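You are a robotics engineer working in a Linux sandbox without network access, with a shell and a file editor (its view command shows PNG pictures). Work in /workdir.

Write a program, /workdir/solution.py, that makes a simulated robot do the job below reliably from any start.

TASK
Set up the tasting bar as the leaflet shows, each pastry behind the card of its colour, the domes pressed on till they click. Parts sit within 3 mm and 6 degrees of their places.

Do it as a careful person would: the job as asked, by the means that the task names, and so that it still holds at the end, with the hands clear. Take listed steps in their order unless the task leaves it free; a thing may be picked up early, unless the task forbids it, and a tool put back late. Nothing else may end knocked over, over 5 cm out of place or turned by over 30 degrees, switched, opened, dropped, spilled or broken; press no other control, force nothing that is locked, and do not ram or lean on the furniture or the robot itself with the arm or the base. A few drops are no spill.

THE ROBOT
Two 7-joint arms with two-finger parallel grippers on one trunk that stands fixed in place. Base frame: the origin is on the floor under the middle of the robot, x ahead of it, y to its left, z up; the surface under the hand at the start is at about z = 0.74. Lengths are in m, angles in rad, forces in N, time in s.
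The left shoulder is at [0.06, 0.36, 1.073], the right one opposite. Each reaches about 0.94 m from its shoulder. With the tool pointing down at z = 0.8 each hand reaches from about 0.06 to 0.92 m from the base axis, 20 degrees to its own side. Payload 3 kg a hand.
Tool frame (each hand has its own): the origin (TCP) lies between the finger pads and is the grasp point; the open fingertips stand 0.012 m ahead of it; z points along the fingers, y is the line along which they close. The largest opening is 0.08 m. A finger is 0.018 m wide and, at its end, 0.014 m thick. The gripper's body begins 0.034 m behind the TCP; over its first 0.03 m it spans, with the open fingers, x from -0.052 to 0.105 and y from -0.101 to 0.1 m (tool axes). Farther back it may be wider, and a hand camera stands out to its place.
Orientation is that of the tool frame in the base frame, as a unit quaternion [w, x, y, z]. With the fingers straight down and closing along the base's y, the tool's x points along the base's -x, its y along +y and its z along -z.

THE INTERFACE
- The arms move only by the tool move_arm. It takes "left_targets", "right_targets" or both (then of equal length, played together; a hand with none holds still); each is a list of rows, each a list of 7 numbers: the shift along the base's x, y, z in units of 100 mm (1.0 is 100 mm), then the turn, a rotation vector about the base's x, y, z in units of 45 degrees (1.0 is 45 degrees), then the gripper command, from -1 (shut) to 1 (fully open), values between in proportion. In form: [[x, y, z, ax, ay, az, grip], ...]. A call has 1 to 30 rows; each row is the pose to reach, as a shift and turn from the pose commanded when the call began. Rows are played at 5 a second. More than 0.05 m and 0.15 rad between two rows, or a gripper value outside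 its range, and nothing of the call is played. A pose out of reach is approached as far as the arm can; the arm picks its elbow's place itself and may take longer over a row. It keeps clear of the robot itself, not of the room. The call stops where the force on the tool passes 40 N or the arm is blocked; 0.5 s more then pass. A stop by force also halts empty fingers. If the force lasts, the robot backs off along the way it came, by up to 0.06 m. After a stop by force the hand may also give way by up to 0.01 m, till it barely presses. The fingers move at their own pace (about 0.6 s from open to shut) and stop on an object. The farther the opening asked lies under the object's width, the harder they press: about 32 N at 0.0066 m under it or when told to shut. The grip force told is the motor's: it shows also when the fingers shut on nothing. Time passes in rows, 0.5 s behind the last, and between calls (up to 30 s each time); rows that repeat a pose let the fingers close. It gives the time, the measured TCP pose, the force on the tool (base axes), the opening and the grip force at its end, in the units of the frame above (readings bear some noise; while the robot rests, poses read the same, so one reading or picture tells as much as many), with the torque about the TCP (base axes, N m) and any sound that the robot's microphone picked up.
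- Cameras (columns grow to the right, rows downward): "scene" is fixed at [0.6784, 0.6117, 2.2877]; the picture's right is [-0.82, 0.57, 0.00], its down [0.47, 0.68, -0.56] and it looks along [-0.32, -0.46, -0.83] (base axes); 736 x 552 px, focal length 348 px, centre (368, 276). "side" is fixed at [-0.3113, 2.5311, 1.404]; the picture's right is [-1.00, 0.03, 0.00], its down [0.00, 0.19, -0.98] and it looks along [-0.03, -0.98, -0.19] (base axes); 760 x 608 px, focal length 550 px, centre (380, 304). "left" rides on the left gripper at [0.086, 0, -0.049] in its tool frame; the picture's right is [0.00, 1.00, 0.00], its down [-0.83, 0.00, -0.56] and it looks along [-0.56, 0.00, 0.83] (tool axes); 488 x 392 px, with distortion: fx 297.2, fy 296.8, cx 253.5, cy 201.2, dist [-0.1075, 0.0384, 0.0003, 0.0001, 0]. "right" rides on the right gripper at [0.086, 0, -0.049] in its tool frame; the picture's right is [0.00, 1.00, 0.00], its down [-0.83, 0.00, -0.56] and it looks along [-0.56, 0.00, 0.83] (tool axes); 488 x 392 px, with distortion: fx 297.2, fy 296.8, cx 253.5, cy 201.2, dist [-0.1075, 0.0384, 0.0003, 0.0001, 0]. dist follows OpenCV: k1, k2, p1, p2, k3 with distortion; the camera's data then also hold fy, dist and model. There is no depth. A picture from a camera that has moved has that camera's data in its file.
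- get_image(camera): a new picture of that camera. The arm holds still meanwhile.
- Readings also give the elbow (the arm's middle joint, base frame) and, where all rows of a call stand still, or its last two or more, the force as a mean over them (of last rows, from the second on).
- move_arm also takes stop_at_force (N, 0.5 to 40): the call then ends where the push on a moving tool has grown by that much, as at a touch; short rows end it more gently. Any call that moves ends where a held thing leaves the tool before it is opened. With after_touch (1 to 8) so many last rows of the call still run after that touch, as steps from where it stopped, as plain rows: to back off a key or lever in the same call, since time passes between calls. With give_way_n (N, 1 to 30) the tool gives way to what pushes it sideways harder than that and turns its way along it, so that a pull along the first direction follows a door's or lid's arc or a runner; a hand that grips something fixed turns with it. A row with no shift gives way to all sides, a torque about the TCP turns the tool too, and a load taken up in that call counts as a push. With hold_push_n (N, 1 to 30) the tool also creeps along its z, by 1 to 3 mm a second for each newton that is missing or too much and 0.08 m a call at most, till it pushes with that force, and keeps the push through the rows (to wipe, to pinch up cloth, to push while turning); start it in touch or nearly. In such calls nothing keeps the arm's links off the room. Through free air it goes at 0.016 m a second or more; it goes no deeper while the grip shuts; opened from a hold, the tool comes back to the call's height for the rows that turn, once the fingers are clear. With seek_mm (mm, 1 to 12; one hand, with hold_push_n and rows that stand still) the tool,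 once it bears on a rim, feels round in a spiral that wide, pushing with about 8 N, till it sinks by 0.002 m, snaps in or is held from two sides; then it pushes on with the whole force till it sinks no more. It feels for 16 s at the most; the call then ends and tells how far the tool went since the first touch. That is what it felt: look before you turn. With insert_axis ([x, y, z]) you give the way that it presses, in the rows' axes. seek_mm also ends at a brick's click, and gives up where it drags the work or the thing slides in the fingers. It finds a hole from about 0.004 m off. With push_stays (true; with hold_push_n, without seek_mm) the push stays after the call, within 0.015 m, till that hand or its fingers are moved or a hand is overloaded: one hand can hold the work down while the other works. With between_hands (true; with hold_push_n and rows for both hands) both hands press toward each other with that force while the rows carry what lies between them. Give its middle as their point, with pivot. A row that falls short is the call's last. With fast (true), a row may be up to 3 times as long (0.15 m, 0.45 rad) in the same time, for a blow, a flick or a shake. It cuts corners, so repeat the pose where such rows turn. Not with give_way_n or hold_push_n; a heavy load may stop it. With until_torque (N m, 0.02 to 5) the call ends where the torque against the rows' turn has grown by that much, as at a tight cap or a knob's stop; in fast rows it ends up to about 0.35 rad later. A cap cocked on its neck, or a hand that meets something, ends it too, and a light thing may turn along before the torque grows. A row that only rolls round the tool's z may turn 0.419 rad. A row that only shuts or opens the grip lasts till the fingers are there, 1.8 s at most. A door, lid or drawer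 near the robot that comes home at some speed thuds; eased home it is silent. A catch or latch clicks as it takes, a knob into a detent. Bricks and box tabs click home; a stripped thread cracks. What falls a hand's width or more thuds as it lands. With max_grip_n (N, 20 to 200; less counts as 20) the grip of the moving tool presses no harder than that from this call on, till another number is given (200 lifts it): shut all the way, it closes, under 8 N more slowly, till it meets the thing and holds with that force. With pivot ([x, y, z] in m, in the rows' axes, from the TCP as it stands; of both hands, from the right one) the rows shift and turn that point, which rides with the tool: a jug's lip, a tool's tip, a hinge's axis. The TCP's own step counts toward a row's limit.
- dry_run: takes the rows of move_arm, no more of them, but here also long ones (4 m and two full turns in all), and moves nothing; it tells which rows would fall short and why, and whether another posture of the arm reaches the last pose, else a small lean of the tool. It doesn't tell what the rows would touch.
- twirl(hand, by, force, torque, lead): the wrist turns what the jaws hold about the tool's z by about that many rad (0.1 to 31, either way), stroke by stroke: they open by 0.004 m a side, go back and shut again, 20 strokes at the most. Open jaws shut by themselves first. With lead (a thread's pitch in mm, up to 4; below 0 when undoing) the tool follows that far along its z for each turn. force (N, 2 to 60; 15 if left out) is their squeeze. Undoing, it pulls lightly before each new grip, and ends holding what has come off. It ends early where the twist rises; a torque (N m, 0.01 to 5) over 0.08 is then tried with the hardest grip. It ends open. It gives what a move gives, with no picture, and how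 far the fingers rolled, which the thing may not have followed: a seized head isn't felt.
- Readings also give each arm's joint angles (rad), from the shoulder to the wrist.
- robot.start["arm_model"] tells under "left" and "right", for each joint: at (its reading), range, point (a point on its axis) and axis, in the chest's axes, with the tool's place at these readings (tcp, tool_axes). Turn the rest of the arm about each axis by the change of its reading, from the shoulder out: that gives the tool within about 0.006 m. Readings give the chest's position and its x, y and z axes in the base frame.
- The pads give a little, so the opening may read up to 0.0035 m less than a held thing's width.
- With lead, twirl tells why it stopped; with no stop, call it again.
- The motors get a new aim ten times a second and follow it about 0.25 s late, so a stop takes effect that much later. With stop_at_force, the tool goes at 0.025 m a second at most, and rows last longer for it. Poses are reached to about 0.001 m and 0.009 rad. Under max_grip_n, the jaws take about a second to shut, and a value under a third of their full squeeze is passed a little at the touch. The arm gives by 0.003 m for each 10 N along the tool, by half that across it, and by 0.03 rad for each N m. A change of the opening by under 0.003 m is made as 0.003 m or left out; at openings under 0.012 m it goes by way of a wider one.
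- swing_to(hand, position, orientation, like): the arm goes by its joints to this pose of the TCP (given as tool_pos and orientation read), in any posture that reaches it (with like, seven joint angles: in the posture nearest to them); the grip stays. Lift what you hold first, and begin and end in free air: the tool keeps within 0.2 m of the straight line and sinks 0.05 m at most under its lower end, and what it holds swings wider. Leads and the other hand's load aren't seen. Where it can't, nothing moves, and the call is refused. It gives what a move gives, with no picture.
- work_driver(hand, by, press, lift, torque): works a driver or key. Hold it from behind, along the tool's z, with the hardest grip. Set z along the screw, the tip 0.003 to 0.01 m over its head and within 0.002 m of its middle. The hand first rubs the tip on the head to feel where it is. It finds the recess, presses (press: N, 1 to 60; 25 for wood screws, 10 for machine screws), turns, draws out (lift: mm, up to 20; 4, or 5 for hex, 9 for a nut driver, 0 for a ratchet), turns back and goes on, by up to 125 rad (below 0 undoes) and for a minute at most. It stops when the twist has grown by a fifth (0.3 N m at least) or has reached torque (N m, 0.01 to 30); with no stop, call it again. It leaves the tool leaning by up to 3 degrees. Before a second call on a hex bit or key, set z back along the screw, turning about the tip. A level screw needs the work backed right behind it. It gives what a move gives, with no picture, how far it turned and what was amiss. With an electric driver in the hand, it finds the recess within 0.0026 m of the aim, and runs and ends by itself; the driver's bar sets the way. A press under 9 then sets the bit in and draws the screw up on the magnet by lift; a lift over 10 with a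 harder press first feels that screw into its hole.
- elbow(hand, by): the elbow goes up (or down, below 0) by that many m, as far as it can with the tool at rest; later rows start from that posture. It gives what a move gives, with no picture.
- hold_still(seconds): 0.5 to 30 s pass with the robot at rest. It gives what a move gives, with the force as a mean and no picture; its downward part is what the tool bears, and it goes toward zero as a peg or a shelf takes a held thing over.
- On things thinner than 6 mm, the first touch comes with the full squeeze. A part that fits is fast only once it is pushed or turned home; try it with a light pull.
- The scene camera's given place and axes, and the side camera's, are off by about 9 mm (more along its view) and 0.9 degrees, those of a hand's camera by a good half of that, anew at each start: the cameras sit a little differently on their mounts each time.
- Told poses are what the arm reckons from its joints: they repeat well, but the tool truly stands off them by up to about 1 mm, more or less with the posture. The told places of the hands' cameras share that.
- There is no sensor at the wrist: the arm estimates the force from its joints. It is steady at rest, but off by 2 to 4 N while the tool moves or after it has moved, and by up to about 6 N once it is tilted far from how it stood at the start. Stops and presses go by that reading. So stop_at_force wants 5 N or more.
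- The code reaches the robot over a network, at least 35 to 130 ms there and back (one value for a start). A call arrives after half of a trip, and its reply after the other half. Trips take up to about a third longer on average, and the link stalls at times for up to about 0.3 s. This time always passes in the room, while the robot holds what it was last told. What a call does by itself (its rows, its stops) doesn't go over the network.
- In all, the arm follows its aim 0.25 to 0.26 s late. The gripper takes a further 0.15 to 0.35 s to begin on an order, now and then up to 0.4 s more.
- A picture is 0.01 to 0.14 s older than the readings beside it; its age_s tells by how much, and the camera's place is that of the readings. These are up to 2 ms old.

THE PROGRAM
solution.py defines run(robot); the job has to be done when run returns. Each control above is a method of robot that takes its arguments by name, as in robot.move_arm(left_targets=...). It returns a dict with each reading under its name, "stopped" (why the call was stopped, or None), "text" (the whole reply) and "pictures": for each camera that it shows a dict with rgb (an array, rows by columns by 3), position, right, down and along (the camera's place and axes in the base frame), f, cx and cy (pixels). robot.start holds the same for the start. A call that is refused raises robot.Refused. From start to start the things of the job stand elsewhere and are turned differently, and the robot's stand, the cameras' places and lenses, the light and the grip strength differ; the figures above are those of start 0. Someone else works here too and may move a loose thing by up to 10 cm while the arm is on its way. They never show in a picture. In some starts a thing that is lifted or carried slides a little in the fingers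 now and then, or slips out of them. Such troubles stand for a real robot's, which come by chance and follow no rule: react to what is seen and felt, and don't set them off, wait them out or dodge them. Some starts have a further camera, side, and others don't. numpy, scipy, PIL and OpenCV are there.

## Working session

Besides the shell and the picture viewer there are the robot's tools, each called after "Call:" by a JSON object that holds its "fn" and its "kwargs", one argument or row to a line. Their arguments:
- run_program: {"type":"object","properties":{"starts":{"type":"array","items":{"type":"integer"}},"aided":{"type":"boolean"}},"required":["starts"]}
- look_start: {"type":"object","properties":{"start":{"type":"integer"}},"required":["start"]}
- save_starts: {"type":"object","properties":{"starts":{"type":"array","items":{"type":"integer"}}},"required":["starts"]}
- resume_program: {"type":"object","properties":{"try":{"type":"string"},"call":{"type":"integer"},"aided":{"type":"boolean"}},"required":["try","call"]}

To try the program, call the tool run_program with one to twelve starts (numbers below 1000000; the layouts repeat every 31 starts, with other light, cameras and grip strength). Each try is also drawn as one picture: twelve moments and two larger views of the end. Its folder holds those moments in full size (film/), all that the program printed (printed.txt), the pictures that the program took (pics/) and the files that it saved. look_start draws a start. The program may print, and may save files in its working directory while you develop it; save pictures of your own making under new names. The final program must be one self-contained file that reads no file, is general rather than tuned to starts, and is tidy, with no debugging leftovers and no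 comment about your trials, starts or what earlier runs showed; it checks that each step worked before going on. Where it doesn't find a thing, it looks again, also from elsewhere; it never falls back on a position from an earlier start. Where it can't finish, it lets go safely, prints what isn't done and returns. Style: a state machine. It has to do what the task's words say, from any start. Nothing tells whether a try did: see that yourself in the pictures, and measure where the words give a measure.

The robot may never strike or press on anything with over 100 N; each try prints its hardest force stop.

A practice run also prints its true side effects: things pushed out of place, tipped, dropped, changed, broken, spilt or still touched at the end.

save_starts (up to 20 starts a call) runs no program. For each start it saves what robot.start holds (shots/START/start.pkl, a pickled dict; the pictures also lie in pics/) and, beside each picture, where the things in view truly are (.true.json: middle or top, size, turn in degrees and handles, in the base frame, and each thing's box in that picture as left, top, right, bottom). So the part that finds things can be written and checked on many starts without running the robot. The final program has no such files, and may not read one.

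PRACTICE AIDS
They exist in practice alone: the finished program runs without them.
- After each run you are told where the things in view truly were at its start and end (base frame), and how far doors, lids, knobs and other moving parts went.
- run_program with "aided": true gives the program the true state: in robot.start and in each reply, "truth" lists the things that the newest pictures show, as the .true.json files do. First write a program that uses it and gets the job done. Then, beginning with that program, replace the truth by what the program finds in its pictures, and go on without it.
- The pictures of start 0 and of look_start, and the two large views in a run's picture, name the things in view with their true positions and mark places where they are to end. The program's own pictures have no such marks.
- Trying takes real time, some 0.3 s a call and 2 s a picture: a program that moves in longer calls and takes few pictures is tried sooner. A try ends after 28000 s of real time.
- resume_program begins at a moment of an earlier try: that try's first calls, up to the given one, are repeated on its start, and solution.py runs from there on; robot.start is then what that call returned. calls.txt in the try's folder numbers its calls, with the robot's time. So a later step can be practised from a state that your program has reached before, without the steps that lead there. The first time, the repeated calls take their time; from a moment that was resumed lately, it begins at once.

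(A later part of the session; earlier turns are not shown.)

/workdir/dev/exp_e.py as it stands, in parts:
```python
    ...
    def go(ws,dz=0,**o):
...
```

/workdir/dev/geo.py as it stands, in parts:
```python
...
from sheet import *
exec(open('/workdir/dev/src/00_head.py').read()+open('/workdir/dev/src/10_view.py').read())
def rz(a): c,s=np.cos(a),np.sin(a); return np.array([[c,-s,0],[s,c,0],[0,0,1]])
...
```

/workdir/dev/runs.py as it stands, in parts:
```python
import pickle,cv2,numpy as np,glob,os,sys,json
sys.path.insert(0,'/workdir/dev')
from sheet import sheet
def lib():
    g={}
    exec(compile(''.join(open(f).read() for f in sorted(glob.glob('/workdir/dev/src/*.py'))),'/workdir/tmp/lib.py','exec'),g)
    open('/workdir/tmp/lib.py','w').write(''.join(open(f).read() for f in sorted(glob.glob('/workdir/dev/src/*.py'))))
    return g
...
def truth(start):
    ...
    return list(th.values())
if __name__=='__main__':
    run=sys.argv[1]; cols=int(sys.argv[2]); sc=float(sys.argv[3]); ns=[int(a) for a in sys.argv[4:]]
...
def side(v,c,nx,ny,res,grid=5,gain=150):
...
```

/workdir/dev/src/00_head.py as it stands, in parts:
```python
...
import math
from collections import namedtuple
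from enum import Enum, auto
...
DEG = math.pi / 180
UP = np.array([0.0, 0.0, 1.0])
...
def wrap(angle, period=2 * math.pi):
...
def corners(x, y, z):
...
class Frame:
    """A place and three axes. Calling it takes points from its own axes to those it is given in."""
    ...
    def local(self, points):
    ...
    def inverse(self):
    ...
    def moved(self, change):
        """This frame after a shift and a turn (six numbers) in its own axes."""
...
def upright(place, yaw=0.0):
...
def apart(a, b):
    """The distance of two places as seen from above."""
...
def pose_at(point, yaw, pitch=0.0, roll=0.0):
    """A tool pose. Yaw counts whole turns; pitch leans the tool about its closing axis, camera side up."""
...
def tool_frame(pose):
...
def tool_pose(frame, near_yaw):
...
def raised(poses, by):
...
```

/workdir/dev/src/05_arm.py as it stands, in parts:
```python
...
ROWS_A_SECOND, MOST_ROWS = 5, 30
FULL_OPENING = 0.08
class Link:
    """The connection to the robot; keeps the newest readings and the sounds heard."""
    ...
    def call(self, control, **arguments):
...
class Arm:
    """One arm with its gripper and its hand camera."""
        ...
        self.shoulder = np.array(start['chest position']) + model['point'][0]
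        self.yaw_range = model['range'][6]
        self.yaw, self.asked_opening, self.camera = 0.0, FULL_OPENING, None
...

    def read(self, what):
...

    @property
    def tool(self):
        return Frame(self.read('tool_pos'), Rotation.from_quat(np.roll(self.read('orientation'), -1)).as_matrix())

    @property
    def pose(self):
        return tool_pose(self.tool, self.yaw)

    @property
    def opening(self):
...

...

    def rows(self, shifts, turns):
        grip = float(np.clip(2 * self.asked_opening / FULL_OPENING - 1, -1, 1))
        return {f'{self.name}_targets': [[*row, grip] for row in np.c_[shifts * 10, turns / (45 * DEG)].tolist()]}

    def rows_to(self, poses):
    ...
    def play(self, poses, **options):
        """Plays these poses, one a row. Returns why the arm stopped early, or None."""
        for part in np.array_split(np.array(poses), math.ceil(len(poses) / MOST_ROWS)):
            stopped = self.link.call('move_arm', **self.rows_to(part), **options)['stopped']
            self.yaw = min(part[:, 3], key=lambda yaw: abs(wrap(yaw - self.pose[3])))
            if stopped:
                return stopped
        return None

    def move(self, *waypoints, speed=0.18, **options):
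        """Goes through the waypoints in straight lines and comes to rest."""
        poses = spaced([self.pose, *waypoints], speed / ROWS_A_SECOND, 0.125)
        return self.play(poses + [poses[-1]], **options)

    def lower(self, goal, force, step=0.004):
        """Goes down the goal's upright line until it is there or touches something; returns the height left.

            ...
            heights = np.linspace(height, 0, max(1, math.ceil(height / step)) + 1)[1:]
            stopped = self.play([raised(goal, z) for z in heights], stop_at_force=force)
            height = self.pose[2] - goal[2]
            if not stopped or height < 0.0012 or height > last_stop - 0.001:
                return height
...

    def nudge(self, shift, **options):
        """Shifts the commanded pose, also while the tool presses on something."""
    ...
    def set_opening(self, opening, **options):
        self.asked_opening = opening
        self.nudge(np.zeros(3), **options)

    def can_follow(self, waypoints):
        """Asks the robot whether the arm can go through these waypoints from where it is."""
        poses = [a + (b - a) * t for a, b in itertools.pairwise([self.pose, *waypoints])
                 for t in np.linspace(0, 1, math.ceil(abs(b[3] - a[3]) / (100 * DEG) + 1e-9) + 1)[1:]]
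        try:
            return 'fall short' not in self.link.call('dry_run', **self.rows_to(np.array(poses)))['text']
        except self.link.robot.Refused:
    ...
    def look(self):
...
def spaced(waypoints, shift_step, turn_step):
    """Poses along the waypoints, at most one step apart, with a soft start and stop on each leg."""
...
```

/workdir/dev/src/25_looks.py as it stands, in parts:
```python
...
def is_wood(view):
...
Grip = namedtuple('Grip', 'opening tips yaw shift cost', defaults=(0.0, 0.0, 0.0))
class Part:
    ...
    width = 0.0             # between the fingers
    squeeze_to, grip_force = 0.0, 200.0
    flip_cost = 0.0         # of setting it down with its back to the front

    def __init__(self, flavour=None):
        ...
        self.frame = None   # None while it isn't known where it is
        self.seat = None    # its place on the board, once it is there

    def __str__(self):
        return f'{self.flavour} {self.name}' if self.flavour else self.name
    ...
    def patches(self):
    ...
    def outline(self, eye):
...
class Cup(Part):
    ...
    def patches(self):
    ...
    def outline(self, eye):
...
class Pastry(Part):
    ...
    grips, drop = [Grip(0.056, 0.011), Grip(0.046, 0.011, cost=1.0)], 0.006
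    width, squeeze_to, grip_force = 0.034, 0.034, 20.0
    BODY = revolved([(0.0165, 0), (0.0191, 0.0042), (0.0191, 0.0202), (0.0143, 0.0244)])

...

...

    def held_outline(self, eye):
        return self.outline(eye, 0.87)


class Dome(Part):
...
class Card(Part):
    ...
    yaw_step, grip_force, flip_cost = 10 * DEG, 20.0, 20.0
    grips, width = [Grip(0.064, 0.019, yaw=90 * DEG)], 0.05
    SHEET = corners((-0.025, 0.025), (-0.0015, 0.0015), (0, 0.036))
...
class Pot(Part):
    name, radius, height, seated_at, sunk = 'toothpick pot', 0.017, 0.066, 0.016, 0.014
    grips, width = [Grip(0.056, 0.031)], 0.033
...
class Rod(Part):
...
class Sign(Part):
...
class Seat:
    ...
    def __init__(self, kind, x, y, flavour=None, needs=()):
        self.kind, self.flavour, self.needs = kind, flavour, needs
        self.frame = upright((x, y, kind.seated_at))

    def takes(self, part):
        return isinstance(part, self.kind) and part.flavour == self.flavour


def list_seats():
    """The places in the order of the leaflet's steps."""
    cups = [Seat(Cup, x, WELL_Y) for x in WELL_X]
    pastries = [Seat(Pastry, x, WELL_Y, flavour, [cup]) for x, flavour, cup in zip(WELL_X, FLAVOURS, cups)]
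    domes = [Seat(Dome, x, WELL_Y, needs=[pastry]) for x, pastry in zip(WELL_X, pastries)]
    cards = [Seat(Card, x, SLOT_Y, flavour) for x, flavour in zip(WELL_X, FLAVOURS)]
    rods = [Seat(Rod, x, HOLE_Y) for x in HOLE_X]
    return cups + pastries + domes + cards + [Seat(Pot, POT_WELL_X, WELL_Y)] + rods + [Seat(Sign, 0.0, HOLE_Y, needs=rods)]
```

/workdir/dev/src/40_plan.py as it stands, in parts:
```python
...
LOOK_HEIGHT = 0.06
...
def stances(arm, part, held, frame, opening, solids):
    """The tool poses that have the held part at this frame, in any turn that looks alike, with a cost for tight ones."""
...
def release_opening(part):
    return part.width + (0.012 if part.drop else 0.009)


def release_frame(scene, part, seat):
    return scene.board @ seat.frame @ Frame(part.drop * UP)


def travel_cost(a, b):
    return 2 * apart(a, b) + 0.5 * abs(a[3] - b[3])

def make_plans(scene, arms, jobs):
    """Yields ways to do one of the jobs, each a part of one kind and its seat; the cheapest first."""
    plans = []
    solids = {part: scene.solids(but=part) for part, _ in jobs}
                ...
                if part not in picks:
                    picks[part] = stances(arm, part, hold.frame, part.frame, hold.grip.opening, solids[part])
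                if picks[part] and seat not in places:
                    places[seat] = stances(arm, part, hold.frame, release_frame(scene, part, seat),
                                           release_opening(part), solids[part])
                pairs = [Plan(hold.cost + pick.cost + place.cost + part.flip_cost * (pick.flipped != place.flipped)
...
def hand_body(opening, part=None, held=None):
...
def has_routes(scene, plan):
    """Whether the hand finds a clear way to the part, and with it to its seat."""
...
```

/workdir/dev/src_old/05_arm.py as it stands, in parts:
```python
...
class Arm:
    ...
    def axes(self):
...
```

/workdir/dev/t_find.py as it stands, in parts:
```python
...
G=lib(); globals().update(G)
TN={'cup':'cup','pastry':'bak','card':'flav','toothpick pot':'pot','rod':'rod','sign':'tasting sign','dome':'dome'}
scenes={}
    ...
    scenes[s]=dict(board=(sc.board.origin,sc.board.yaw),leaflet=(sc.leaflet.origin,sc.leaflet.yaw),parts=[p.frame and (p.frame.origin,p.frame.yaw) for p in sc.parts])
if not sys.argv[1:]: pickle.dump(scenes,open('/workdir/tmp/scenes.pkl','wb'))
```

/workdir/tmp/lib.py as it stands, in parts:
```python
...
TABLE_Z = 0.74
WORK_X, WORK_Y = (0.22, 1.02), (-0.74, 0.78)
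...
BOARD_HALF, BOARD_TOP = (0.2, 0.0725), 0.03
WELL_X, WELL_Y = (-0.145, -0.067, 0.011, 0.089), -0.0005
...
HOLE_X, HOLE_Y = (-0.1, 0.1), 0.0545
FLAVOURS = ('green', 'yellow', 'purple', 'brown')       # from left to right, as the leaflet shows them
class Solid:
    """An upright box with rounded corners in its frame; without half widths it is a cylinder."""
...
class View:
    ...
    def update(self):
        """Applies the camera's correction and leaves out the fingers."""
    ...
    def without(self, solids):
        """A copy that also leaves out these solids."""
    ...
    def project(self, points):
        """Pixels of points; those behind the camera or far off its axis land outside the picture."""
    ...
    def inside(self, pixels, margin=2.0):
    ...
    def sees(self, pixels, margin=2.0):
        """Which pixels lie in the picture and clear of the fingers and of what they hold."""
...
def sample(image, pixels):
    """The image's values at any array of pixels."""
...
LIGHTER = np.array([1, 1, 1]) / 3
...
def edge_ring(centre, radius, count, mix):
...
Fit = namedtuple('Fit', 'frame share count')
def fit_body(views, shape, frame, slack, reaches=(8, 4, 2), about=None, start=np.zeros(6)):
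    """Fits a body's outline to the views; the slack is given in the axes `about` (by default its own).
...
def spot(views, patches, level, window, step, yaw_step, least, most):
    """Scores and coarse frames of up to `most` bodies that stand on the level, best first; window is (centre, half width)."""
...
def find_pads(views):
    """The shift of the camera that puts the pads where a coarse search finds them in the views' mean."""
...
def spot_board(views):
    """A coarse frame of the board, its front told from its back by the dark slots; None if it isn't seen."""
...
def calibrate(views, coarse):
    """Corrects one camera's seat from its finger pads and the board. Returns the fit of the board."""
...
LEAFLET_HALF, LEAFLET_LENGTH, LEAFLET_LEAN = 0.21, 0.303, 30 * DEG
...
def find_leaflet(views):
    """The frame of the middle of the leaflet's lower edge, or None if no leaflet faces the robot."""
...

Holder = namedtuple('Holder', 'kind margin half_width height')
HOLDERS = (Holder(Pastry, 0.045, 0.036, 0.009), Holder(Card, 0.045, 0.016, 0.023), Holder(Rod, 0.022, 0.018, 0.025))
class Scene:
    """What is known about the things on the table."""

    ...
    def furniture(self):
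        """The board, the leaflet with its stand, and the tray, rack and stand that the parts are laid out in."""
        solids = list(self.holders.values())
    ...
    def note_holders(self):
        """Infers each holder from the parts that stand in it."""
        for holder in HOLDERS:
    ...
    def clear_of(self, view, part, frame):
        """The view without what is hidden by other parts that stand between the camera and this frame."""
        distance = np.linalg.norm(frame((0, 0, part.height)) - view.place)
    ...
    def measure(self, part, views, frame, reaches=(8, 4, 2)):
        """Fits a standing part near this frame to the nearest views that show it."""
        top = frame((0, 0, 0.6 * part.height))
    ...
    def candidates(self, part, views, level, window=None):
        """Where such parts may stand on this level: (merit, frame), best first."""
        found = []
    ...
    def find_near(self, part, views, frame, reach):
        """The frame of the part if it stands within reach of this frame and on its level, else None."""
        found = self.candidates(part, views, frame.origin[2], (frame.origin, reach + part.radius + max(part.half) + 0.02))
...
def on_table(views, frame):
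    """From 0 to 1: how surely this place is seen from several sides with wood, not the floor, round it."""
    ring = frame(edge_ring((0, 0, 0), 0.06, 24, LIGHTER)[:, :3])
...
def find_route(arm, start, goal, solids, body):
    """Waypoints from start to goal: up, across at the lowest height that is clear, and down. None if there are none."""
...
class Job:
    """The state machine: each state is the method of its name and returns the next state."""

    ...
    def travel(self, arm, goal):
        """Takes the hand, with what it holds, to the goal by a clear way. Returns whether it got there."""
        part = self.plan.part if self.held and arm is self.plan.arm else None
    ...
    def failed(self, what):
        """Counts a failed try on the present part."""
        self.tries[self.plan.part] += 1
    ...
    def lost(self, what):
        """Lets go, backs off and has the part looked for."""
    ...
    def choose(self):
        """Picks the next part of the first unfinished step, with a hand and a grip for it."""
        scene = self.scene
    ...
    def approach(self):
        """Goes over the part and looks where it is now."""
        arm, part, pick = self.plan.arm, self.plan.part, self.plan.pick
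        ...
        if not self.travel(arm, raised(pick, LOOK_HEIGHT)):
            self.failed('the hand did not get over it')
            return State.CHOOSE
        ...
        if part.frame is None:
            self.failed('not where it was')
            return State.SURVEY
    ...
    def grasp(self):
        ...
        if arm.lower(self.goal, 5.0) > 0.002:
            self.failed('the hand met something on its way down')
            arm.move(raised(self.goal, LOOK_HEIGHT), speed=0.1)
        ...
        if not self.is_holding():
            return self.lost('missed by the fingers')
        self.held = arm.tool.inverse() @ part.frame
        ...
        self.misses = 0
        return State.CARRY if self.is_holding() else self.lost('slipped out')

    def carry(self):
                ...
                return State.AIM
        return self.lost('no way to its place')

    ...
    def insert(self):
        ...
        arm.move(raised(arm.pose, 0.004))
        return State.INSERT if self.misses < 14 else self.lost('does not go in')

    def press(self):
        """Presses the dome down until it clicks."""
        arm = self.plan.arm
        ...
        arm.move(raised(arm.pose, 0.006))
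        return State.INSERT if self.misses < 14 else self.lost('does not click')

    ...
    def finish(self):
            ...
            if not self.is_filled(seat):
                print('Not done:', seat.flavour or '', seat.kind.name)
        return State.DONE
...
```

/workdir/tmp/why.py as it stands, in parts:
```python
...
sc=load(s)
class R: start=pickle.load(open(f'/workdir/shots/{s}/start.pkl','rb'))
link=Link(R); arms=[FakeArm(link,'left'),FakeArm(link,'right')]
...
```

View /workdir/tmp/a.png

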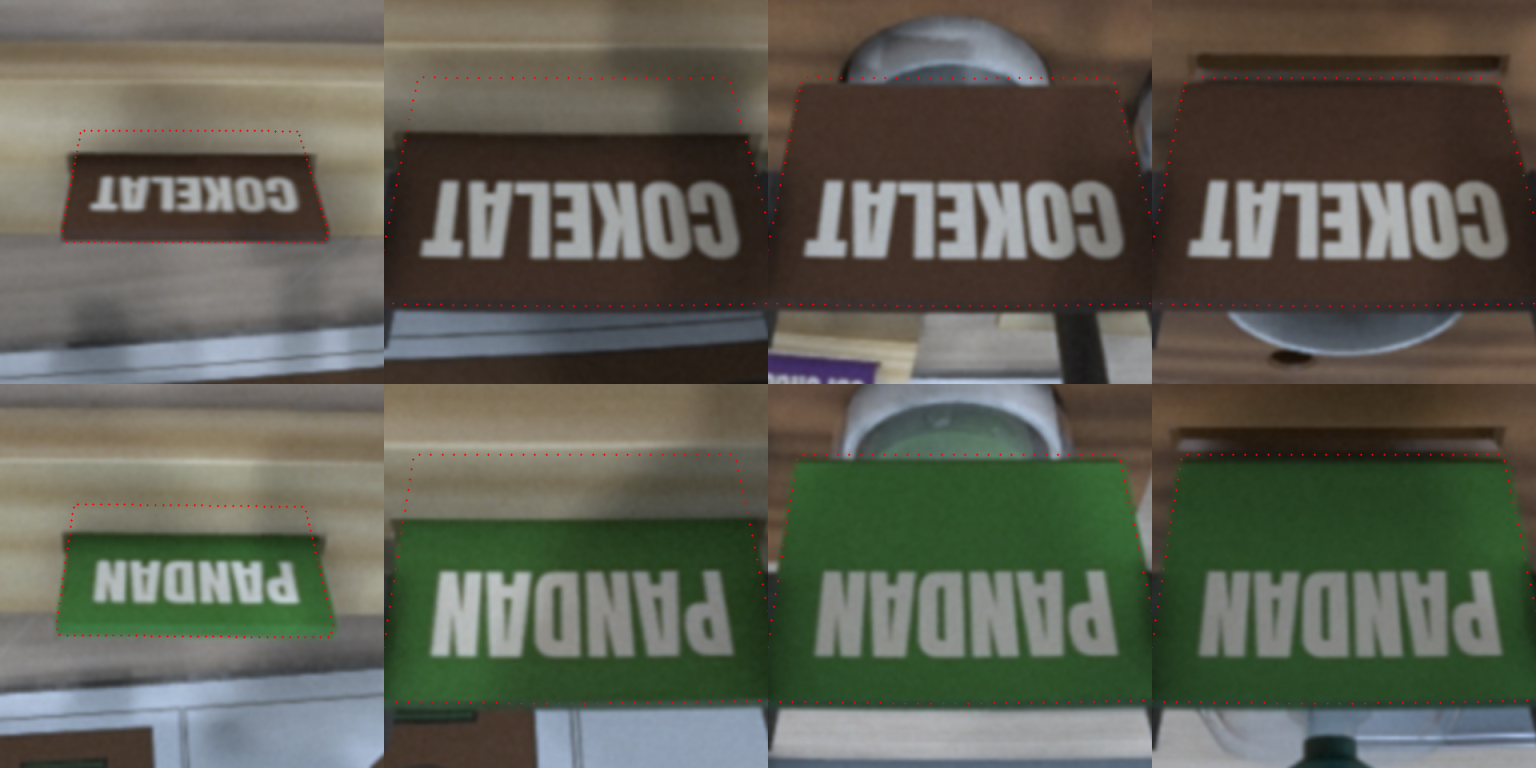

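```bash
cd /workdir && python3 - <<'E'
import re
def sub(f,a,b,n=1):
    p='dev/src/'+f; s=open(p).read(); assert s.count(a)>=1,(f,a); open(p,'w').write(s.replace(a,b) if n==0 else s.replace(a,b,n))

sub('00_head.py','from collections import namedtuple','from collections import Counter, namedtuple')

# ---- arm
sub('05_arm.py','''    def rows(self, shifts, turns):
        grip = float(np.clip(2 * self.asked_opening / FULL_OPENING - 1, -1, 1))
        return {f'{self.name}_targets': [[*row, grip] for row in np.c_[shifts * 10, turns / (45 * DEG)].tolist()]}
''','''    @property
    def squeeze(self):
        return float(self.read('grasp_force'))

    def rows(self, shifts, turns, openings=None):
        openings = np.full(len(shifts), self.asked_opening) if openings is None else np.array(openings)
        grips = np.clip(2 * openings / FULL_OPENING - 1, -1, 1)
        return {f'{self.name}_targets': np.c_[shifts * 10, turns / (45 * DEG), grips].tolist()}
''')
sub('05_arm.py','''        """Plays these poses, one a row. Returns why the arm stopped early, or None."""
        for part in np.array_split(np.array(poses), math.ceil(len(poses) / MOST_ROWS)):
            stopped = self.link.call('move_arm', **self.rows_to(part), **options)['stopped']
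            self.yaw = min(part[:, 3], key=lambda yaw: abs(wrap(yaw - self.pose[3])))
            if stopped:
                return stopped
        return None

    def move(self, *waypoints, speed=0.18, **options):
        """Goes through the waypoints in straight lines and comes to rest."""
        poses = spaced([self.pose, *waypoints], speed / ROWS_A_SECOND, 0.125)
        return self.play(poses + [poses[-1]], **options)
''','''        """Plays these poses, one a row. Returns whether the arm got through them all."""
        for part in np.array_split(np.array(poses), math.ceil(len(poses) / MOST_ROWS)):
            reply = self.link.call('move_arm', **self.rows_to(part), **options)
            self.yaw = min(part[:, 3], key=lambda yaw: abs(wrap(yaw - self.pose[3])))
            if reply['stopped'] or 'out of reach' in reply['text']:
                return False
        return True

    def move(self, *waypoints, speed=0.18):
        """Goes through the waypoints in straight lines and comes to rest. Returns whether it got there."""
        poses = spaced([self.pose, *waypoints], speed / ROWS_A_SECOND, 0.125)
        return self.play(poses + [poses[-1]])

    def rise(self, by, speed=0.1):
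        return self.move(raised(self.pose, by), speed=speed)
''')
sub('05_arm.py','''            stopped = self.play([raised(goal, z) for z in heights], stop_at_force=force)
            height = self.pose[2] - goal[2]
            if not stopped or height < 0.0012''','''            arrived = self.play([raised(goal, z) for z in heights], stop_at_force=force)
            height = self.pose[2] - goal[2]
            if arrived or height < 0.0012''')
sub('05_arm.py','''        self.nudge(np.zeros(3), **options)
''','''        self.nudge(np.zeros(3), **options)

    def cradle(self, openings, sink):
        """Takes the fingers through these openings, one a row, while the tool sinks a little."""
        shifts = np.outer(np.minimum(np.arange(1, len(openings) + 1) / 2, 1), -sink * UP)
        self.asked_opening = openings[-1]
        self.link.call('move_arm', **self.rows(shifts, 0 * shifts, openings))
''')

# ---- parts
sub('25_looks.py','''    squeeze_to, grip_force = 0.0, 200.0
''','''    grip_force = 200.0
    is_soft = False         # a soft part is held between fingers that only just touch it
''')
sub('25_looks.py','''        self.seat = None    # its place on the board, once it is there
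''','''        self.seat = None    # its place on the board, once it is there
        self.is_untouched = True
''')
sub('25_looks.py','width, squeeze_to, grip_force = 0.034, 0.034, 20.0','width, grip_force, is_soft = 0.0365, 20.0, True')
sub('25_looks.py','return self.outline(eye, 0.87)','return self.outline(eye, 0.94)')
sub('25_looks.py','Grip(0.064, 0.019, yaw=90 * DEG)','Grip(0.064, 0.0155, yaw=90 * DEG)')
sub('25_looks.py','''        self.frame = upright((x, y, kind.seated_at))

    def takes(self, part):
        return isinstance(part, self.kind) and part.flavour == self.flavour
''','''        self.frame = upright((x, y, kind.seated_at))
        self.depth = kind.sunk - kind.drop      # how far the part is brought in before it is let go

    def __str__(self):
        return str(self.kind(self.flavour))

    def takes(self, part):
        return isinstance(part, self.kind) and part.flavour == self.flavour

    def release_frame(self, board):
        return board @ self.frame @ Frame(self.kind.drop * UP)


class Spot:
    """A place off the board where a part can be set down for a while."""

    def __init__(self, frame, depth=0.0):
        self.frame, self.depth = frame, depth

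    def release_frame(self, board):
        return self.frame
''')
E
cat > dev/src/30_scene.py <<'E'


# ---------------------------------------------------------------- where everything is

Holder = namedtuple('Holder', 'kind margin half_width height')
HOLDERS = (Holder(Pastry, 0.045, 0.036, 0.009), Holder(Card, 0.045, 0.016, 0.023), Holder(Rod, 0.022, 0.018, 0.025))
LEAST_MERIT = 0.3
SEAT_TOLERANCE = 0.004


class Scene:
    """What is known about the things on the table."""

    def __init__(self):
        self.board = self.leaflet = None
        self.holders = {}
        self.seats = list_seats()
        self.parts = ([Sign(), Pot()] + [Cup() for _ in WELL_X] + [Pastry(flavour) for flavour in FLAVOURS]
                      + [Dome() for _ in WELL_X] + [Rod() for _ in HOLE_X] + [Card(flavour) for flavour in FLAVOURS])
        self.trodden = []       # places where things have stood, which are surely on the table
        self.mistaken = []      # (part, place) where a closer look did not find it

    # ---- the board

    def move_board(self, frame):
        self.board = frame
        for part in self.parts:
            if part.seat:
                self.put(part, part.seat)

    def put(self, part, seat):
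        part.seat, part.frame = seat, self.board @ seat.frame

    def is_filled(self, seat):
        return any(part.seat is seat for part in self.parts)

    def is_covered(self, seat):
        return any(seat in part.seat.needs for part in self.parts if part.seat)

    def open_seats(self):
        return [seat for seat in self.seats if not self.is_filled(seat) and all(map(self.is_filled, seat.needs))]

    def on_board(self, place):
        return bool(np.all(np.abs(self.board.local(place)[:2]) < BOARD_HALF))

    def measure_board(self, view, seat, load=()):
        """Fits the board to one view, most exactly at this seat; the load's solids hide a part of it."""
        view = view.without([*load, *self.part_solids()])
        return fit_body([view], board_outline, self.board, (0.004, 0.004, 0, 0, 0, 0.01), about=self.board @ seat.frame)

    def find_board_again(self, views):
        views = [view.without(self.part_solids()) for view in views]
        guesses = [self.board] + [like(found, self.board) for found in [spot_board(views)] if found]
        fits = [fit_body(views, board_outline, guess, (0.01, 0.01, 0, 0, 0, 0.05), (6, 3, 2)) for guess in guesses]
        self.move_board(max(fits, key=lambda fit: fit.count).frame)

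    # ---- what is in the way

    def furniture(self):
        """The board, the leaflet with its stand, and the tray, rack and stand that the parts are laid out in."""
        solids = list(self.holders.values())
        if self.board:
            solids.append(Solid(self.board, BOARD_HALF, 0.0, 0.0, BOARD_TOP))
        if self.leaflet:
            sheet = self.leaflet.moved((0, 0, 0.004, -LEAFLET_LEAN, 0, 0)).moved((0, 0.05, 0, 0, 0, 0))
            solids.append(Solid(sheet, (LEAFLET_HALF, 0.05), 0.002, 0.0, LEAFLET_LENGTH))
        return solids

    def part_solids(self, but=None):
        return [solid for part in self.parts if part.frame and part is not but for solid in part.solids(part.frame)]

    def solids(self, but=None):
        return self.furniture() + self.part_solids(but)

    def lacking(self, parts):
        """The scene as it would be without these parts."""
        scene = copy.copy(self)
        scene.parts = [part for part in self.parts if part not in parts]
        return scene

    def note_holders(self):
        """Infers each holder from the parts that stand in it."""
        for holder in HOLDERS:
            places = [part.frame.origin for part in self.parts if isinstance(part, holder.kind) and part.frame
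                      and abs(part.frame.origin[2] - TABLE_Z - part.stands_at) < 0.001]
            old = self.holders.get(holder)
            if len(places) > 1 and (old is None or old.distance(np.array(places)).max() > 0):
                a, b = max(itertools.combinations(places, 2), key=lambda pair: apart(*pair))
                frame = upright((*(a + b)[:2] / 2, TABLE_Z), math.atan2(b[1] - a[1], b[0] - a[0]))
                self.holders[holder] = Solid(frame, (apart(a, b) / 2 + holder.margin, holder.half_width), 0.0, 0.0, holder.height)

    def home_of(self, part):
        """The spot where the part stands now."""
        is_held_up = part.frame.origin[2] > TABLE_Z + 0.006 and not self.on_board(part.frame.origin)
        return Spot(part.frame, part.sunk if is_held_up else 0.0)

    def free_spots(self, part, count=8):
        """Spots on the table, among the places where things have stood, as far from everything else as can be."""
        hull = cv2.convexHull(np.array(self.trodden, np.float32)[:, :2].copy())
        grid = np.array([p for p in corners(np.arange(*WORK_X, 0.02), np.arange(*WORK_Y, 0.02), [TABLE_Z])
                         if cv2.pointPolygonTest(hull, (p[0], p[1]), False) > 0 and apart(p, (0, 0)) < 0.75])
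        room = np.min([solid.distance(grid + 0.008 * UP) for solid in self.solids(but=part)], axis=0) - max(part.half)
        spots = []
        while len(spots) < count and room.max() > part.radius + 0.035:
            best = grid[np.argmax(room)]
            spots.append(Spot(upright(best, self.board.yaw)))
            room[np.linalg.norm(grid - best, axis=1) < 0.07] = 0.0
        return spots

    # ---- finding parts

    def clear_of(self, view, part, frame):
        """The view without what is hidden by other parts that stand between the camera and this frame."""
        distance = np.linalg.norm(frame((0, 0, part.height)) - view.place)
        return view.without([solid for other in self.parts if other is not part and other.frame and not isinstance(other, Dome)
                             and np.linalg.norm(other.frame((0, 0, other.height)) - view.place) < distance - 0.01
                             for solid in other.solids(other.frame)])

    def measure(self, part, views, frame, reaches=(8, 4, 2)):
        """Fits a standing part near this frame to the nearest views that show it."""
        top = frame((0, 0, 0.6 * part.height))
        near = sorted((view for view in views if view.inside(view.project(top))), key=lambda view: np.linalg.norm(view.place - top))
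        near = [self.clear_of(view, part, frame) for view in near[:4]]
        if not near:
            return Fit(frame, 0.0, 0)
        is_sunk = frame.origin[2] > TABLE_Z + 0.006 and abs(frame.origin[2] - TABLE_Z - BOARD_TOP) > 0.001
        return fit_body(near, part.sunk_outline if is_sunk else part.outline, frame, (0.01, 0.01, 0, 0, 0, part.yaw_step), reaches)

    def could_stand(self, part, frame):
        """Whether the part could be at this frame: on the board or beside it, and clear of the other known things."""
        if self.on_board(frame.origin) != (frame.origin[2] > TABLE_Z + 0.012):
            return False
        below = {seat for own in self.seats if own.takes(part) for need in own.needs for seat in (need, *need.needs)}
        others = self.lacking([other for other in self.parts if other.seat in below]).part_solids(but=part)
        if self.leaflet:
            others.append(Solid(self.leaflet.moved((0, 0.2, 0, 0, 0, 0)), (LEAFLET_HALF, 0.2), 0.0, 0.0, 1.0))
        return all(solid.distance(frame((0, 0, part.height / 2))) > 0.6 * part.radius + 0.002 for solid in others)

    def candidates(self, part, views, level, window=None):
        """Where such parts may stand on this level: (merit, frame), best first."""
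        found = []
        for score, frame in spot(views, part.patches(), level, window, 0.002, part.yaw_step, 0.15, 8):
            if self.could_stand(part, frame):
                fit = self.measure(part, views, frame)
                doubts = sum(str(other) == str(part) and apart(place, frame.origin) < 0.02 for other, place in self.mistaken)
                trust = 1.0 if window else on_table(views, frame) * 0.7 ** doubts
                if fit.count > 12:
                    found.append((fit.share * math.sqrt(score) * trust, like(fit.frame, FACING_ROBOT)))
        return sorted(found, key=lambda entry: -entry[0])

    def find_near(self, part, views, frame, reach):
        """The frame of the part if it stands within reach of this frame and on its level, else None."""
        found = self.candidates(part, views, frame.origin[2], (frame.origin, reach + part.radius + max(part.half) + 0.02))
        found = [(merit / (1 + apart(at.origin, frame.origin) / 0.05), at) for merit, at in found
                 if merit > LEAST_MERIT and apart(at.origin, frame.origin) < reach]
        return like(max(found, key=lambda entry: entry[0])[1], frame) if found else None

    def review(self, views):
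        """Measures the known parts again and forgets those that are not there any more."""
        for part in self.parts:
            if part.seat and not self.is_covered(part.seat):
                fit = self.measure(part, views, part.frame, (4, 2))
                if fit.share < 0.25 or apart(fit.frame.origin, part.frame.origin) > 2 * SEAT_TOLERANCE:
                    part.seat = part.frame = None
                    part.is_untouched = False
            elif part.frame and not part.seat:
                part.frame = self.find_near(part, views, part.frame, 0.015)

    def find_missing(self, views, everywhere):
        """Looks for every part whose place isn't known: where such parts are laid out, or on every level."""
        for _, group in itertools.groupby([part for part in self.parts if not part.frame], key=str):
            group = list(group)
            first = group[0]
            heights = {first.stands_at: 1.0}
            if everywhere:
                heights = {0.0: 0.9, BOARD_TOP: 0.9, first.seated_at + first.sunk * isinstance(first, Dome): 0.9} | heights
            found = sorted(((merit * weight, frame) for height, weight in heights.items()
                            for merit, frame in self.candidates(first, views, TABLE_Z + height)), key=lambda entry: -entry[0])
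            for merit, frame in found:
                if group and merit > LEAST_MERIT and self.could_stand(group[0], frame):
                    self.note_found(group.pop(0), frame)
        self.note_holders()

    def note_found(self, part, frame):
        part.frame = frame
        self.trodden.append(frame.origin)
        for seat in self.open_seats():
            if seat.takes(part) and np.linalg.norm(self.board(seat.frame.origin) - frame.origin) < SEAT_TOLERANCE:
                self.put(part, seat)


FACING_ROBOT = upright((0, 0, 0), -90 * DEG)


def like(frame, other):
    """The frame, or the one turned half round, whichever points more like the other."""
    return frame if frame.axes[:, 0] @ other.axes[:, 0] >= 0 else frame.moved((0, 0, 0, 0, 0, math.pi))


def on_table(views, frame):
    """From 0 to 1: how surely this place is seen from several sides with wood, not the floor, round it."""
    ring = frame(edge_ring((0, 0, 0), 0.06, 24, LIGHTER)[:, :3])
    votes = [sample(is_wood(view).astype(np.float32), pixels)[view.sees(pixels)]
             for view in views for pixels in [view.project(ring)]]
    sides = sum(len(vote) > 12 for vote in votes)
    return min(1.0, np.concatenate(votes).mean() / 0.65) * (1.0 if sides > 1 else 0.8) if sides else 0.0


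def measure_held(view, part, held):
    """Fits a part in the fingers; it may have slid there since it was last seen at `held`."""
    frame = view.tool @ held
    slack = np.array([0.0007, 0.0003, 0.0015, 0, 1 * DEG, 0])
    stayed, *slid = [fit_body([view], part.held_outline, Frame(-down * UP) @ frame, slack, (4, 2), about=view.tool)
                     for down in (0.0, 0.003, 0.006, 0.009, -0.003)]
    slid.append(fit_body([view], part.held_outline, frame, 3 * slack, (16, 8, 4, 2), about=view.tool))
    best = max(slid, key=lambda fit: fit.share)
    return best if best.share > stayed.share + 0.15 else stayed
E
sed -i '/self.is_untouched = True/d' dev/src/25_looks.py; sed -i '/part.is_untouched = False/d' dev/src/30_scene.py
python3 - <<'E'
p='/workdir/dev/src/40_plan.py'; s=open(p).read()
s=s.replace('''def release_frame(scene, part, seat):
    return scene.board @ seat.frame @ Frame(part.drop * UP)


''','')
s=s.replace("release_frame(scene, part, seat),\n","seat.release_frame(scene.board),\n")
s=s.replace("    return part.width + (0.012 if part.drop else 0.009)","    return part.width + 0.009")
s=s.replace('''def make_plans(scene, arms, jobs):
    """Yields ways to do one of the jobs, each a part of one kind and its seat; the cheapest first."""
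''','''def make_plans(scene, arms, jobs, failed):
    """Yields ways to do one of the jobs, each a part of one kind and its seat; the cheapest first.

    Ways that resemble one of the failed plans cost more.
    """
    def setback(arm, part, pose):
        return 3 * sum(old.arm is arm and old.part is part and np.linalg.norm(old.pick[3:] - pose[3:]) < 25 * DEG for old in failed)

''')
s=s.replace('''                    picks[part] = stances(arm, part, hold.frame, part.frame, hold.grip.opening, solids[part])
''','''                    picks[part] = [pick._replace(cost=pick.cost + setback(arm, part, pick.pose)) for pick in
                                   stances(arm, part, hold.frame, part.frame, hold.grip.opening, solids[part])]
''')
s+='''

def best_plan(scene, arms, jobs, failed):
    plans = itertools.islice(make_plans(scene, arms, jobs, failed), 40) if jobs else ()
    return next((plan for plan in plans if has_routes(scene, plan)), None)


def clearing_plan(scene, arms, jobs, movable, failed):
    """A plan that sets aside a part which is in the way of the jobs, or else brings a job's own part nearer."""
    def set_aside(parts):
        plans = (best_plan(scene, arms, [(part, spot) for spot in scene.free_spots(part)], failed) for part in parts)
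        return next(filter(None, plans), None)

    wanted = [part for part, _ in jobs]
    near = sorted((part for part in movable if part not in wanted),
                  key=lambda part: min(apart(part.frame.origin, other.frame.origin) for other in wanted) - part.height)[:4]
    for size in (1, 2, 3):
        for group in itertools.combinations(near, size):
            plan = best_plan(scene.lacking(group), arms, jobs, failed) and set_aside(group)
            if plan:
                return plan
    return set_aside(part for part in movable if part in wanted)
'''
open(p,'w').write(s)
E
cat > dev/src/50_job.py <<'E'


# ---------------------------------------------------------------- the job

# Survey poses of the left hand (x, y, z, yaw, pitch in degrees); the right hand takes their mirror images.
# The second round looks from elsewhere.
SURVEYS = (((0.42, 0.48, 1.12, 0, 15), (0.68, 0.42, 1.12, 0, 5), (0.66, 0.07, 1.12, 10, 5),
            (0.45, 0.08, 1.12, 0, 15), (0.63, 0.08, 1.03, -110, 10), (0.60, 0.0, 1.0, 45, 10)),
           ((0.40, 0.52, 1.04, 60, 10), (0.62, 0.56, 1.04, 70, 10), (0.70, 0.32, 1.04, 170, -10),
            (0.68, 0.12, 1.06, -60, 10), (0.42, 0.22, 1.02, -50, 10)))
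MOST_TRIES, MOST_MISSES, MOST_SURVEYS = 7, 14, 30
TOUCH, MOST_PRESS = 5.0, 33.0
SOFT_SINK = 0.004


class State(Enum):
    SURVEY = auto()
    CHOOSE = auto()
    APPROACH = auto()
    GRASP = auto()
    CARRY = auto()
    AIM = auto()
    INSERT = auto()
    PRESS = auto()
    RELEASE = auto()
    CHECK = auto()
    PUT_BACK = auto()
    FINISH = auto()
    DONE = auto()


class Job:
    """The state machine: each state is the method of its name and returns the next state."""

    def __init__(self, robot):
        self.link = Link(robot)
        self.arms = [Arm(self.link, 'left'), Arm(self.link, 'right')]
        self.scene = Scene()
        self.surveys = 0
        self.rounds, self.views = 0, []     # survey rounds and their views since anything was last touched
        self.lost_at = None                 # where to look more closely in the next survey
        self.tries, self.failed_plans, self.given_up = Counter(), [], set()
        self.doubted = set()                # seats at which the board seemed moved
        self.plan = self.arm = self.part = None
        self.seat = self.fallbacks = None   # where the part is taken, and where it can be put back
        self.held = None                    # its frame in the tool, while it is held
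        self.goal = self.misses = None

    def run(self):
        state = State.SURVEY
        while state is not State.DONE:
            try:
                state = getattr(self, state.name.lower())()
            except self.link.robot.Refused as refusal:
                print('The robot refused:', refusal)
                state = State.DONE if state is State.FINISH else State.FINISH
        for seat in self.scene.seats:
            if not self.scene.is_filled(seat):
                print('Not done:', seat)

    # ---- helpers

    def travel(self, arm, goal):
        """Takes the hand, with what it holds, to the goal by a clear way. Returns whether it got there."""
        load = (self.part, self.held) if self.held and arm is self.arm else ()
        route = find_route(arm, arm.pose, goal, self.scene.solids(), hand_body(arm.opening, *load))
        return bool(route) and arm.can_follow(route) and arm.move(*route)

    def park(self, arms):
        for arm in arms:
            if np.linalg.norm(arm.pose[:3] - arm.park[:3]) > 0.02 and not self.travel(arm, arm.park):
                arm.rise(0.05)
                self.travel(arm, arm.park)

    def look_round(self, arm):
        """Views from the survey's poses and from round the place where a part was lost."""
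        self.park(self.arms)
        arm.set_opening(FULL_OPENING)
        poses = [pose_at((x, y * arm.side, z), yaw * arm.side * DEG, pitch * DEG)
                 for x, y, z, yaw, pitch in SURVEYS[self.rounds % len(SURVEYS)]]
        if self.lost_at is not None and arm is self.arm:
            x, y = self.lost_at[:2] - arm.shoulder[:2]
            poses += [pose_at((*self.lost_at[:2], TABLE_Z + 0.2), math.atan2(y, x) + yaw * DEG, 10 * DEG) for yaw in (-60, 0, 60)]
        return [arm.look() for pose in poses if self.travel(arm, pose)]

    def find_board(self):
        """Finds the board and calibrates both cameras on it."""
        own_views = [[view for view in self.views if view.camera is arm.camera] for arm in self.arms]
        if not all(own_views):
            return
        for views in own_views:
            views[0].camera.correction[:3] = find_pads(views)
            for view in views:
                view.update()
        coarse = spot_board(self.views)
        fits = [calibrate(views, coarse) for views in own_views] if coarse else []
        if fits and min(fit.share for fit in fits) > 0.3:
            a, b = (fit.frame for fit in fits)
            self.scene.board = upright((*(a.origin + b.origin)[:2] / 2, TABLE_Z), a.yaw + wrap(b.yaw - a.yaw) / 2)

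    def fail(self, what):
        """Counts a failed try on the present part."""
        print(f'{self.part}: {what}')
        self.tries[self.part] += 1
        self.failed_plans.append(self.plan)

    def lose(self, what):
        """Backs off and has the part looked for."""
        self.fail(what)
        self.held = self.part.frame = None
        self.lost_at = self.arm.pose[:3]
        self.arm.rise(max(0.01, TABLE_Z + self.part.height + 0.1 - self.arm.pose[2]))
        return State.SURVEY

    def aim_hand(self, frame):
        """Notes that the part stands at this frame and sets the goal so that the planned hold fits it."""
        hold, pick = self.plan.hold.frame, self.plan.pick
        planned = tool_frame(pick) @ hold
        self.part.frame = frame if self.part.yaw_step else upright(frame.origin, planned.yaw)
        self.goal = tool_pose(like(self.part.frame, planned) @ hold.inverse(), pick[3])

    def close_on_part(self):
        arm, part = self.arm, self.part
        if part.is_soft:
            snug = part.width - 0.0006 * min(self.tries[part], 3)
            arm.set_opening(part.width + 0.004, max_grip_n=part.grip_force)
            arm.cradle([snug - 0.0013] * 2 + [snug] * 2, SOFT_SINK)
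        else:
            arm.set_opening(0.0, max_grip_n=part.grip_force)
        pose = arm.pose
        self.held = tool_frame(pose_at(pose, self.goal[3], pose[4])).inverse() @ part.frame
        self.held.origin[1] = 0.0

    def feels_part(self):
        return abs(self.arm.opening - self.part.width) < 0.004 and self.arm.squeeze > 0.8

    def watch_part(self):
        """Looks at the held part and notes if it has slid. Returns the view, or None if the part is gone."""
        arm, part = self.arm, self.part
        view = arm.look()
        fit = measure_held(view, part, self.held)
        if not (self.feels_part() or part.is_soft and fit.share > 0.4):
            if part.is_soft:
                arm.set_opening(part.width - 0.003)
            if not self.feels_part():
                return None
        seen = view.tool.inverse() @ fit.frame
        ends = corners((-part.half[0], part.half[0]), [0], [0])
        if fit.share > 0.5 and np.linalg.norm(seen(ends) - self.held(ends), axis=1).max() > 0.0015:
            self.held = seen
        return view

    def board_seen(self, view, load=()):
        """The board as this view has it at the seat; None if it seems to have been moved."""
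        scene, seat = self.scene, self.seat
        fit = scene.measure_board(view, seat, load)
        shift = apart(fit.frame(seat.frame.origin), scene.board(seat.frame.origin))
        if fit.count < 45 and fit.share > 0.35:
            return scene.board
        if fit.share > 0.35 and shift < SEAT_TOLERANCE:
            return fit.frame
        return scene.board if seat in self.doubted else None

    def has_clicked(self):
        return any('snap' in sound or 'click' in sound for sound in self.link.sounds)

    def set_down_here(self):
        """Lowers the held part until it touches something."""
        lowest = (self.arm.tool @ self.held).origin[2]
        self.seat = Spot(self.arm.tool @ self.held)
        self.arm.lower(raised(self.arm.pose, TABLE_Z - lowest), TOUCH)

    # ---- states

    def survey(self):
        """Looks over the whole table with both hands and finds the board, the leaflet and the parts."""
        scene = self.scene
        for arm in self.arms:
            self.views += self.look_round(arm)
        self.surveys, self.rounds, self.lost_at = self.surveys + 1, self.rounds + 1, None
        if scene.board:
            scene.find_board_again(self.views)
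        else:
            self.find_board()
        if scene.board:
            scene.leaflet = find_leaflet(self.views) or scene.leaflet
            scene.review(self.views)
            scene.find_missing(self.views, everywhere=self.surveys > 1)
        if self.rounds < len(SURVEYS) and not all(part.frame for part in scene.parts):
            return State.SURVEY
        return State.CHOOSE if scene.board else State.FINISH

    def choose(self):
        """Picks the next part of the first unfinished step, with a hand and a grip for it."""
        scene = self.scene
        may_survey = not self.rounds and self.surveys < MOST_SURVEYS
        waiting = [seat for seat in scene.open_seats() if seat not in self.given_up]
        if not waiting:
            return State.SURVEY if may_survey else State.FINISH
        step = [seat for seat in waiting if seat.kind is waiting[0].kind]
        loose = [part for part in scene.parts if part.frame and not part.seat and self.tries[part] < MOST_TRIES]
        jobs = [(part, seat) for seat in step for part in loose if seat.takes(part)]
        self.plan = best_plan(scene, self.arms, jobs, self.failed_plans)
        if jobs and not self.plan:
            movable = [part for part in loose if not isinstance(part, Card)]
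            self.plan = clearing_plan(scene, self.arms, jobs, movable, self.failed_plans)
        if self.plan:
            self.arm, self.part, self.seat = self.plan.arm, self.plan.part, self.plan.seat
            self.tries[self.part] += isinstance(self.seat, Spot)
            return State.APPROACH
        if may_survey:
            return State.SURVEY
        self.given_up.update(step)
        return State.CHOOSE

    def approach(self):
        """Goes over the part and looks where it is now."""
        arm, part, scene = self.arm, self.part, self.scene
        self.rounds, self.views = 0, []
        self.park(other for other in self.arms if other is not arm)
        if arm.asked_opening != self.plan.hold.grip.opening:
            arm.set_opening(self.plan.hold.grip.opening)
        if not self.travel(arm, raised(self.plan.pick, LOOK_HEIGHT)):
            self.fail('the hand did not get over it')
            return State.CHOOSE
        frame = scene.find_near(part, [arm.look()], part.frame, 0.008)
        if frame is None:
            scene.mistaken.append((part, part.frame.origin))
            return self.lose('not where it was')
        self.aim_hand(frame)
        return State.GRASP

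    def grasp(self):
        """Goes down round the part, looks at it once more, closes the fingers and lifts it."""
        arm, part, scene = self.arm, self.part, self.scene
        over = SOFT_SINK * part.is_soft
        arm.move(raised(self.goal, LOOK_HEIGHT - 0.005))
        if arm.lower(raised(self.goal, over), TOUCH) > 0.002:
            return self.lose('the hand met something on its way down')
        fit = scene.measure(part, [arm.look()], part.frame)
        if fit.share < 0.35 or apart(fit.frame.origin, part.frame.origin) > 0.005:
            return self.lose('not between the fingers')
        self.aim_hand(fit.frame)
        arm.move(raised(self.goal, over))
        self.close_on_part()
        if not part.is_soft and not self.feels_part():
            arm.set_opening(self.plan.hold.grip.opening)
            return self.lose('missed by the fingers')
        self.fallbacks = [scene.home_of(part), *scene.free_spots(part, 3)]
        part.frame = None
        arm.rise(0.03, speed=0.05)
        return State.CARRY if self.watch_part() else self.lose('slipped out')

    def carry(self):
        """Takes the part over its place."""
        arm, part, scene = self.arm, self.part, self.scene
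        options = stances(arm, part, self.held, self.seat.release_frame(scene.board), release_opening(part), scene.solids())
        options.sort(key=lambda stance: stance.cost + part.flip_cost * stance.flipped + travel_cost(arm.pose, stance.pose))
        self.misses = 0
        for pose in [stance.pose for stance in options[:6]] + [self.plan.place] * (self.seat is self.plan.seat):
            if self.travel(arm, raised(pose, LOOK_HEIGHT)):
                return State.AIM
            if not self.watch_part():
                return self.lose('slipped out')
        self.fail('no way to its place')
        return State.PUT_BACK

    def aim(self):
        """Measures the part in the fingers and the board, and brings the part just over its place."""
        arm, part, seat = self.arm, self.part, self.seat
        over = seat.depth + 0.005
        for _ in range(3):
            view = self.watch_part()
            if not view:
                return self.lose('slipped out')
            now = arm.tool @ self.held
            board = self.board_seen(view, part.solids(now)) if isinstance(seat, Seat) else self.scene.board
            if not board:
                self.doubted.add(seat)
                self.fail('the board is not where it was')
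                return State.PUT_BACK
            target = seat.release_frame(board)
            target = like(target, now) if part.yaw_step else upright(target.origin, now.yaw)
            self.goal = tool_pose(target @ self.held.inverse(), arm.yaw)
            height = arm.pose[2] - self.goal[2]
            if height < over + 0.004:
                break
            arm.move(raised(self.goal, height - 0.003))
            arm.lower(raised(self.goal, over), TOUCH + 1)
        return State.INSERT

    def insert(self):
        """Lowers the part into its place; where it lands on the rim, aims anew and a little to one side."""
        arm, seat = self.arm, self.seat
        angle, radius = 2.4 * self.misses, 0.0008 * math.sqrt(self.misses)
        goal = self.goal + [radius * math.cos(angle), radius * math.sin(angle), 0, 0, 0, 0]
        self.link.sounds.clear()
        arm.move(raised(goal, seat.depth + 0.004))
        if seat.depth:
            left = arm.lower(goal, TOUCH + 1, 0.002)
        else:
            left = arm.lower(raised(goal, -0.003), TOUCH, 0.001)
        if not self.part.is_soft and not self.feels_part():
            return self.lose('slipped out')
        if isinstance(self.part, Dome) and isinstance(seat, Seat):
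            return State.PRESS if left < seat.depth + 0.0015 else self.try_again('does not go on', 1)
        return State.RELEASE if not seat.depth or left < seat.depth - 0.004 else self.try_again('does not go in', 1)

    def try_again(self, what, misses):
        self.misses += misses
        self.arm.rise(0.005)
        if self.misses < MOST_MISSES:
            return State.AIM
        self.fail(what)
        self.arm.rise(0.03)
        return State.PUT_BACK

    def press(self):
        """Presses the dome down until it clicks."""
        arm = self.arm
        for _ in range(12):
            if self.has_clicked() or arm.push > MOST_PRESS:
                break
            arm.nudge(-0.0015 * UP)
        arm.nudge(0.0003 * max(0.0, arm.push - 2) * UP)
        return State.RELEASE if self.has_clicked() else self.try_again('does not click', 3)

    def release(self):
        """Opens the fingers and takes the hand up."""
        self.arm.set_opening(release_opening(self.part))
        self.held = None
        self.arm.rise(LOOK_HEIGHT)
        return State.CHECK

    def check(self):
        """Looks whether the part stands where it was to go."""
        part, seat, scene = self.part, self.seat, self.scene
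        view = self.arm.look()
        if isinstance(seat, Spot):
            part.frame = scene.find_near(part, [view], seat.frame, 0.015)
            if not part.frame:
                return self.lose('did not stay where it was set down')
            return State.CHOOSE if seat is self.plan.seat else State.SURVEY
        board = self.board_seen(view, part.solids(scene.board @ seat.frame)) or scene.board
        fit = scene.measure(part, [view], board @ seat.frame)
        if fit.share < 0.35 or apart(fit.frame.origin, board(seat.frame.origin)) > SEAT_TOLERANCE:
            return self.lose('is not in its place')
        scene.put(part, seat)
        return State.CHOOSE

    def put_back(self):
        """Chooses where to set down a part that can't be brought to its place."""
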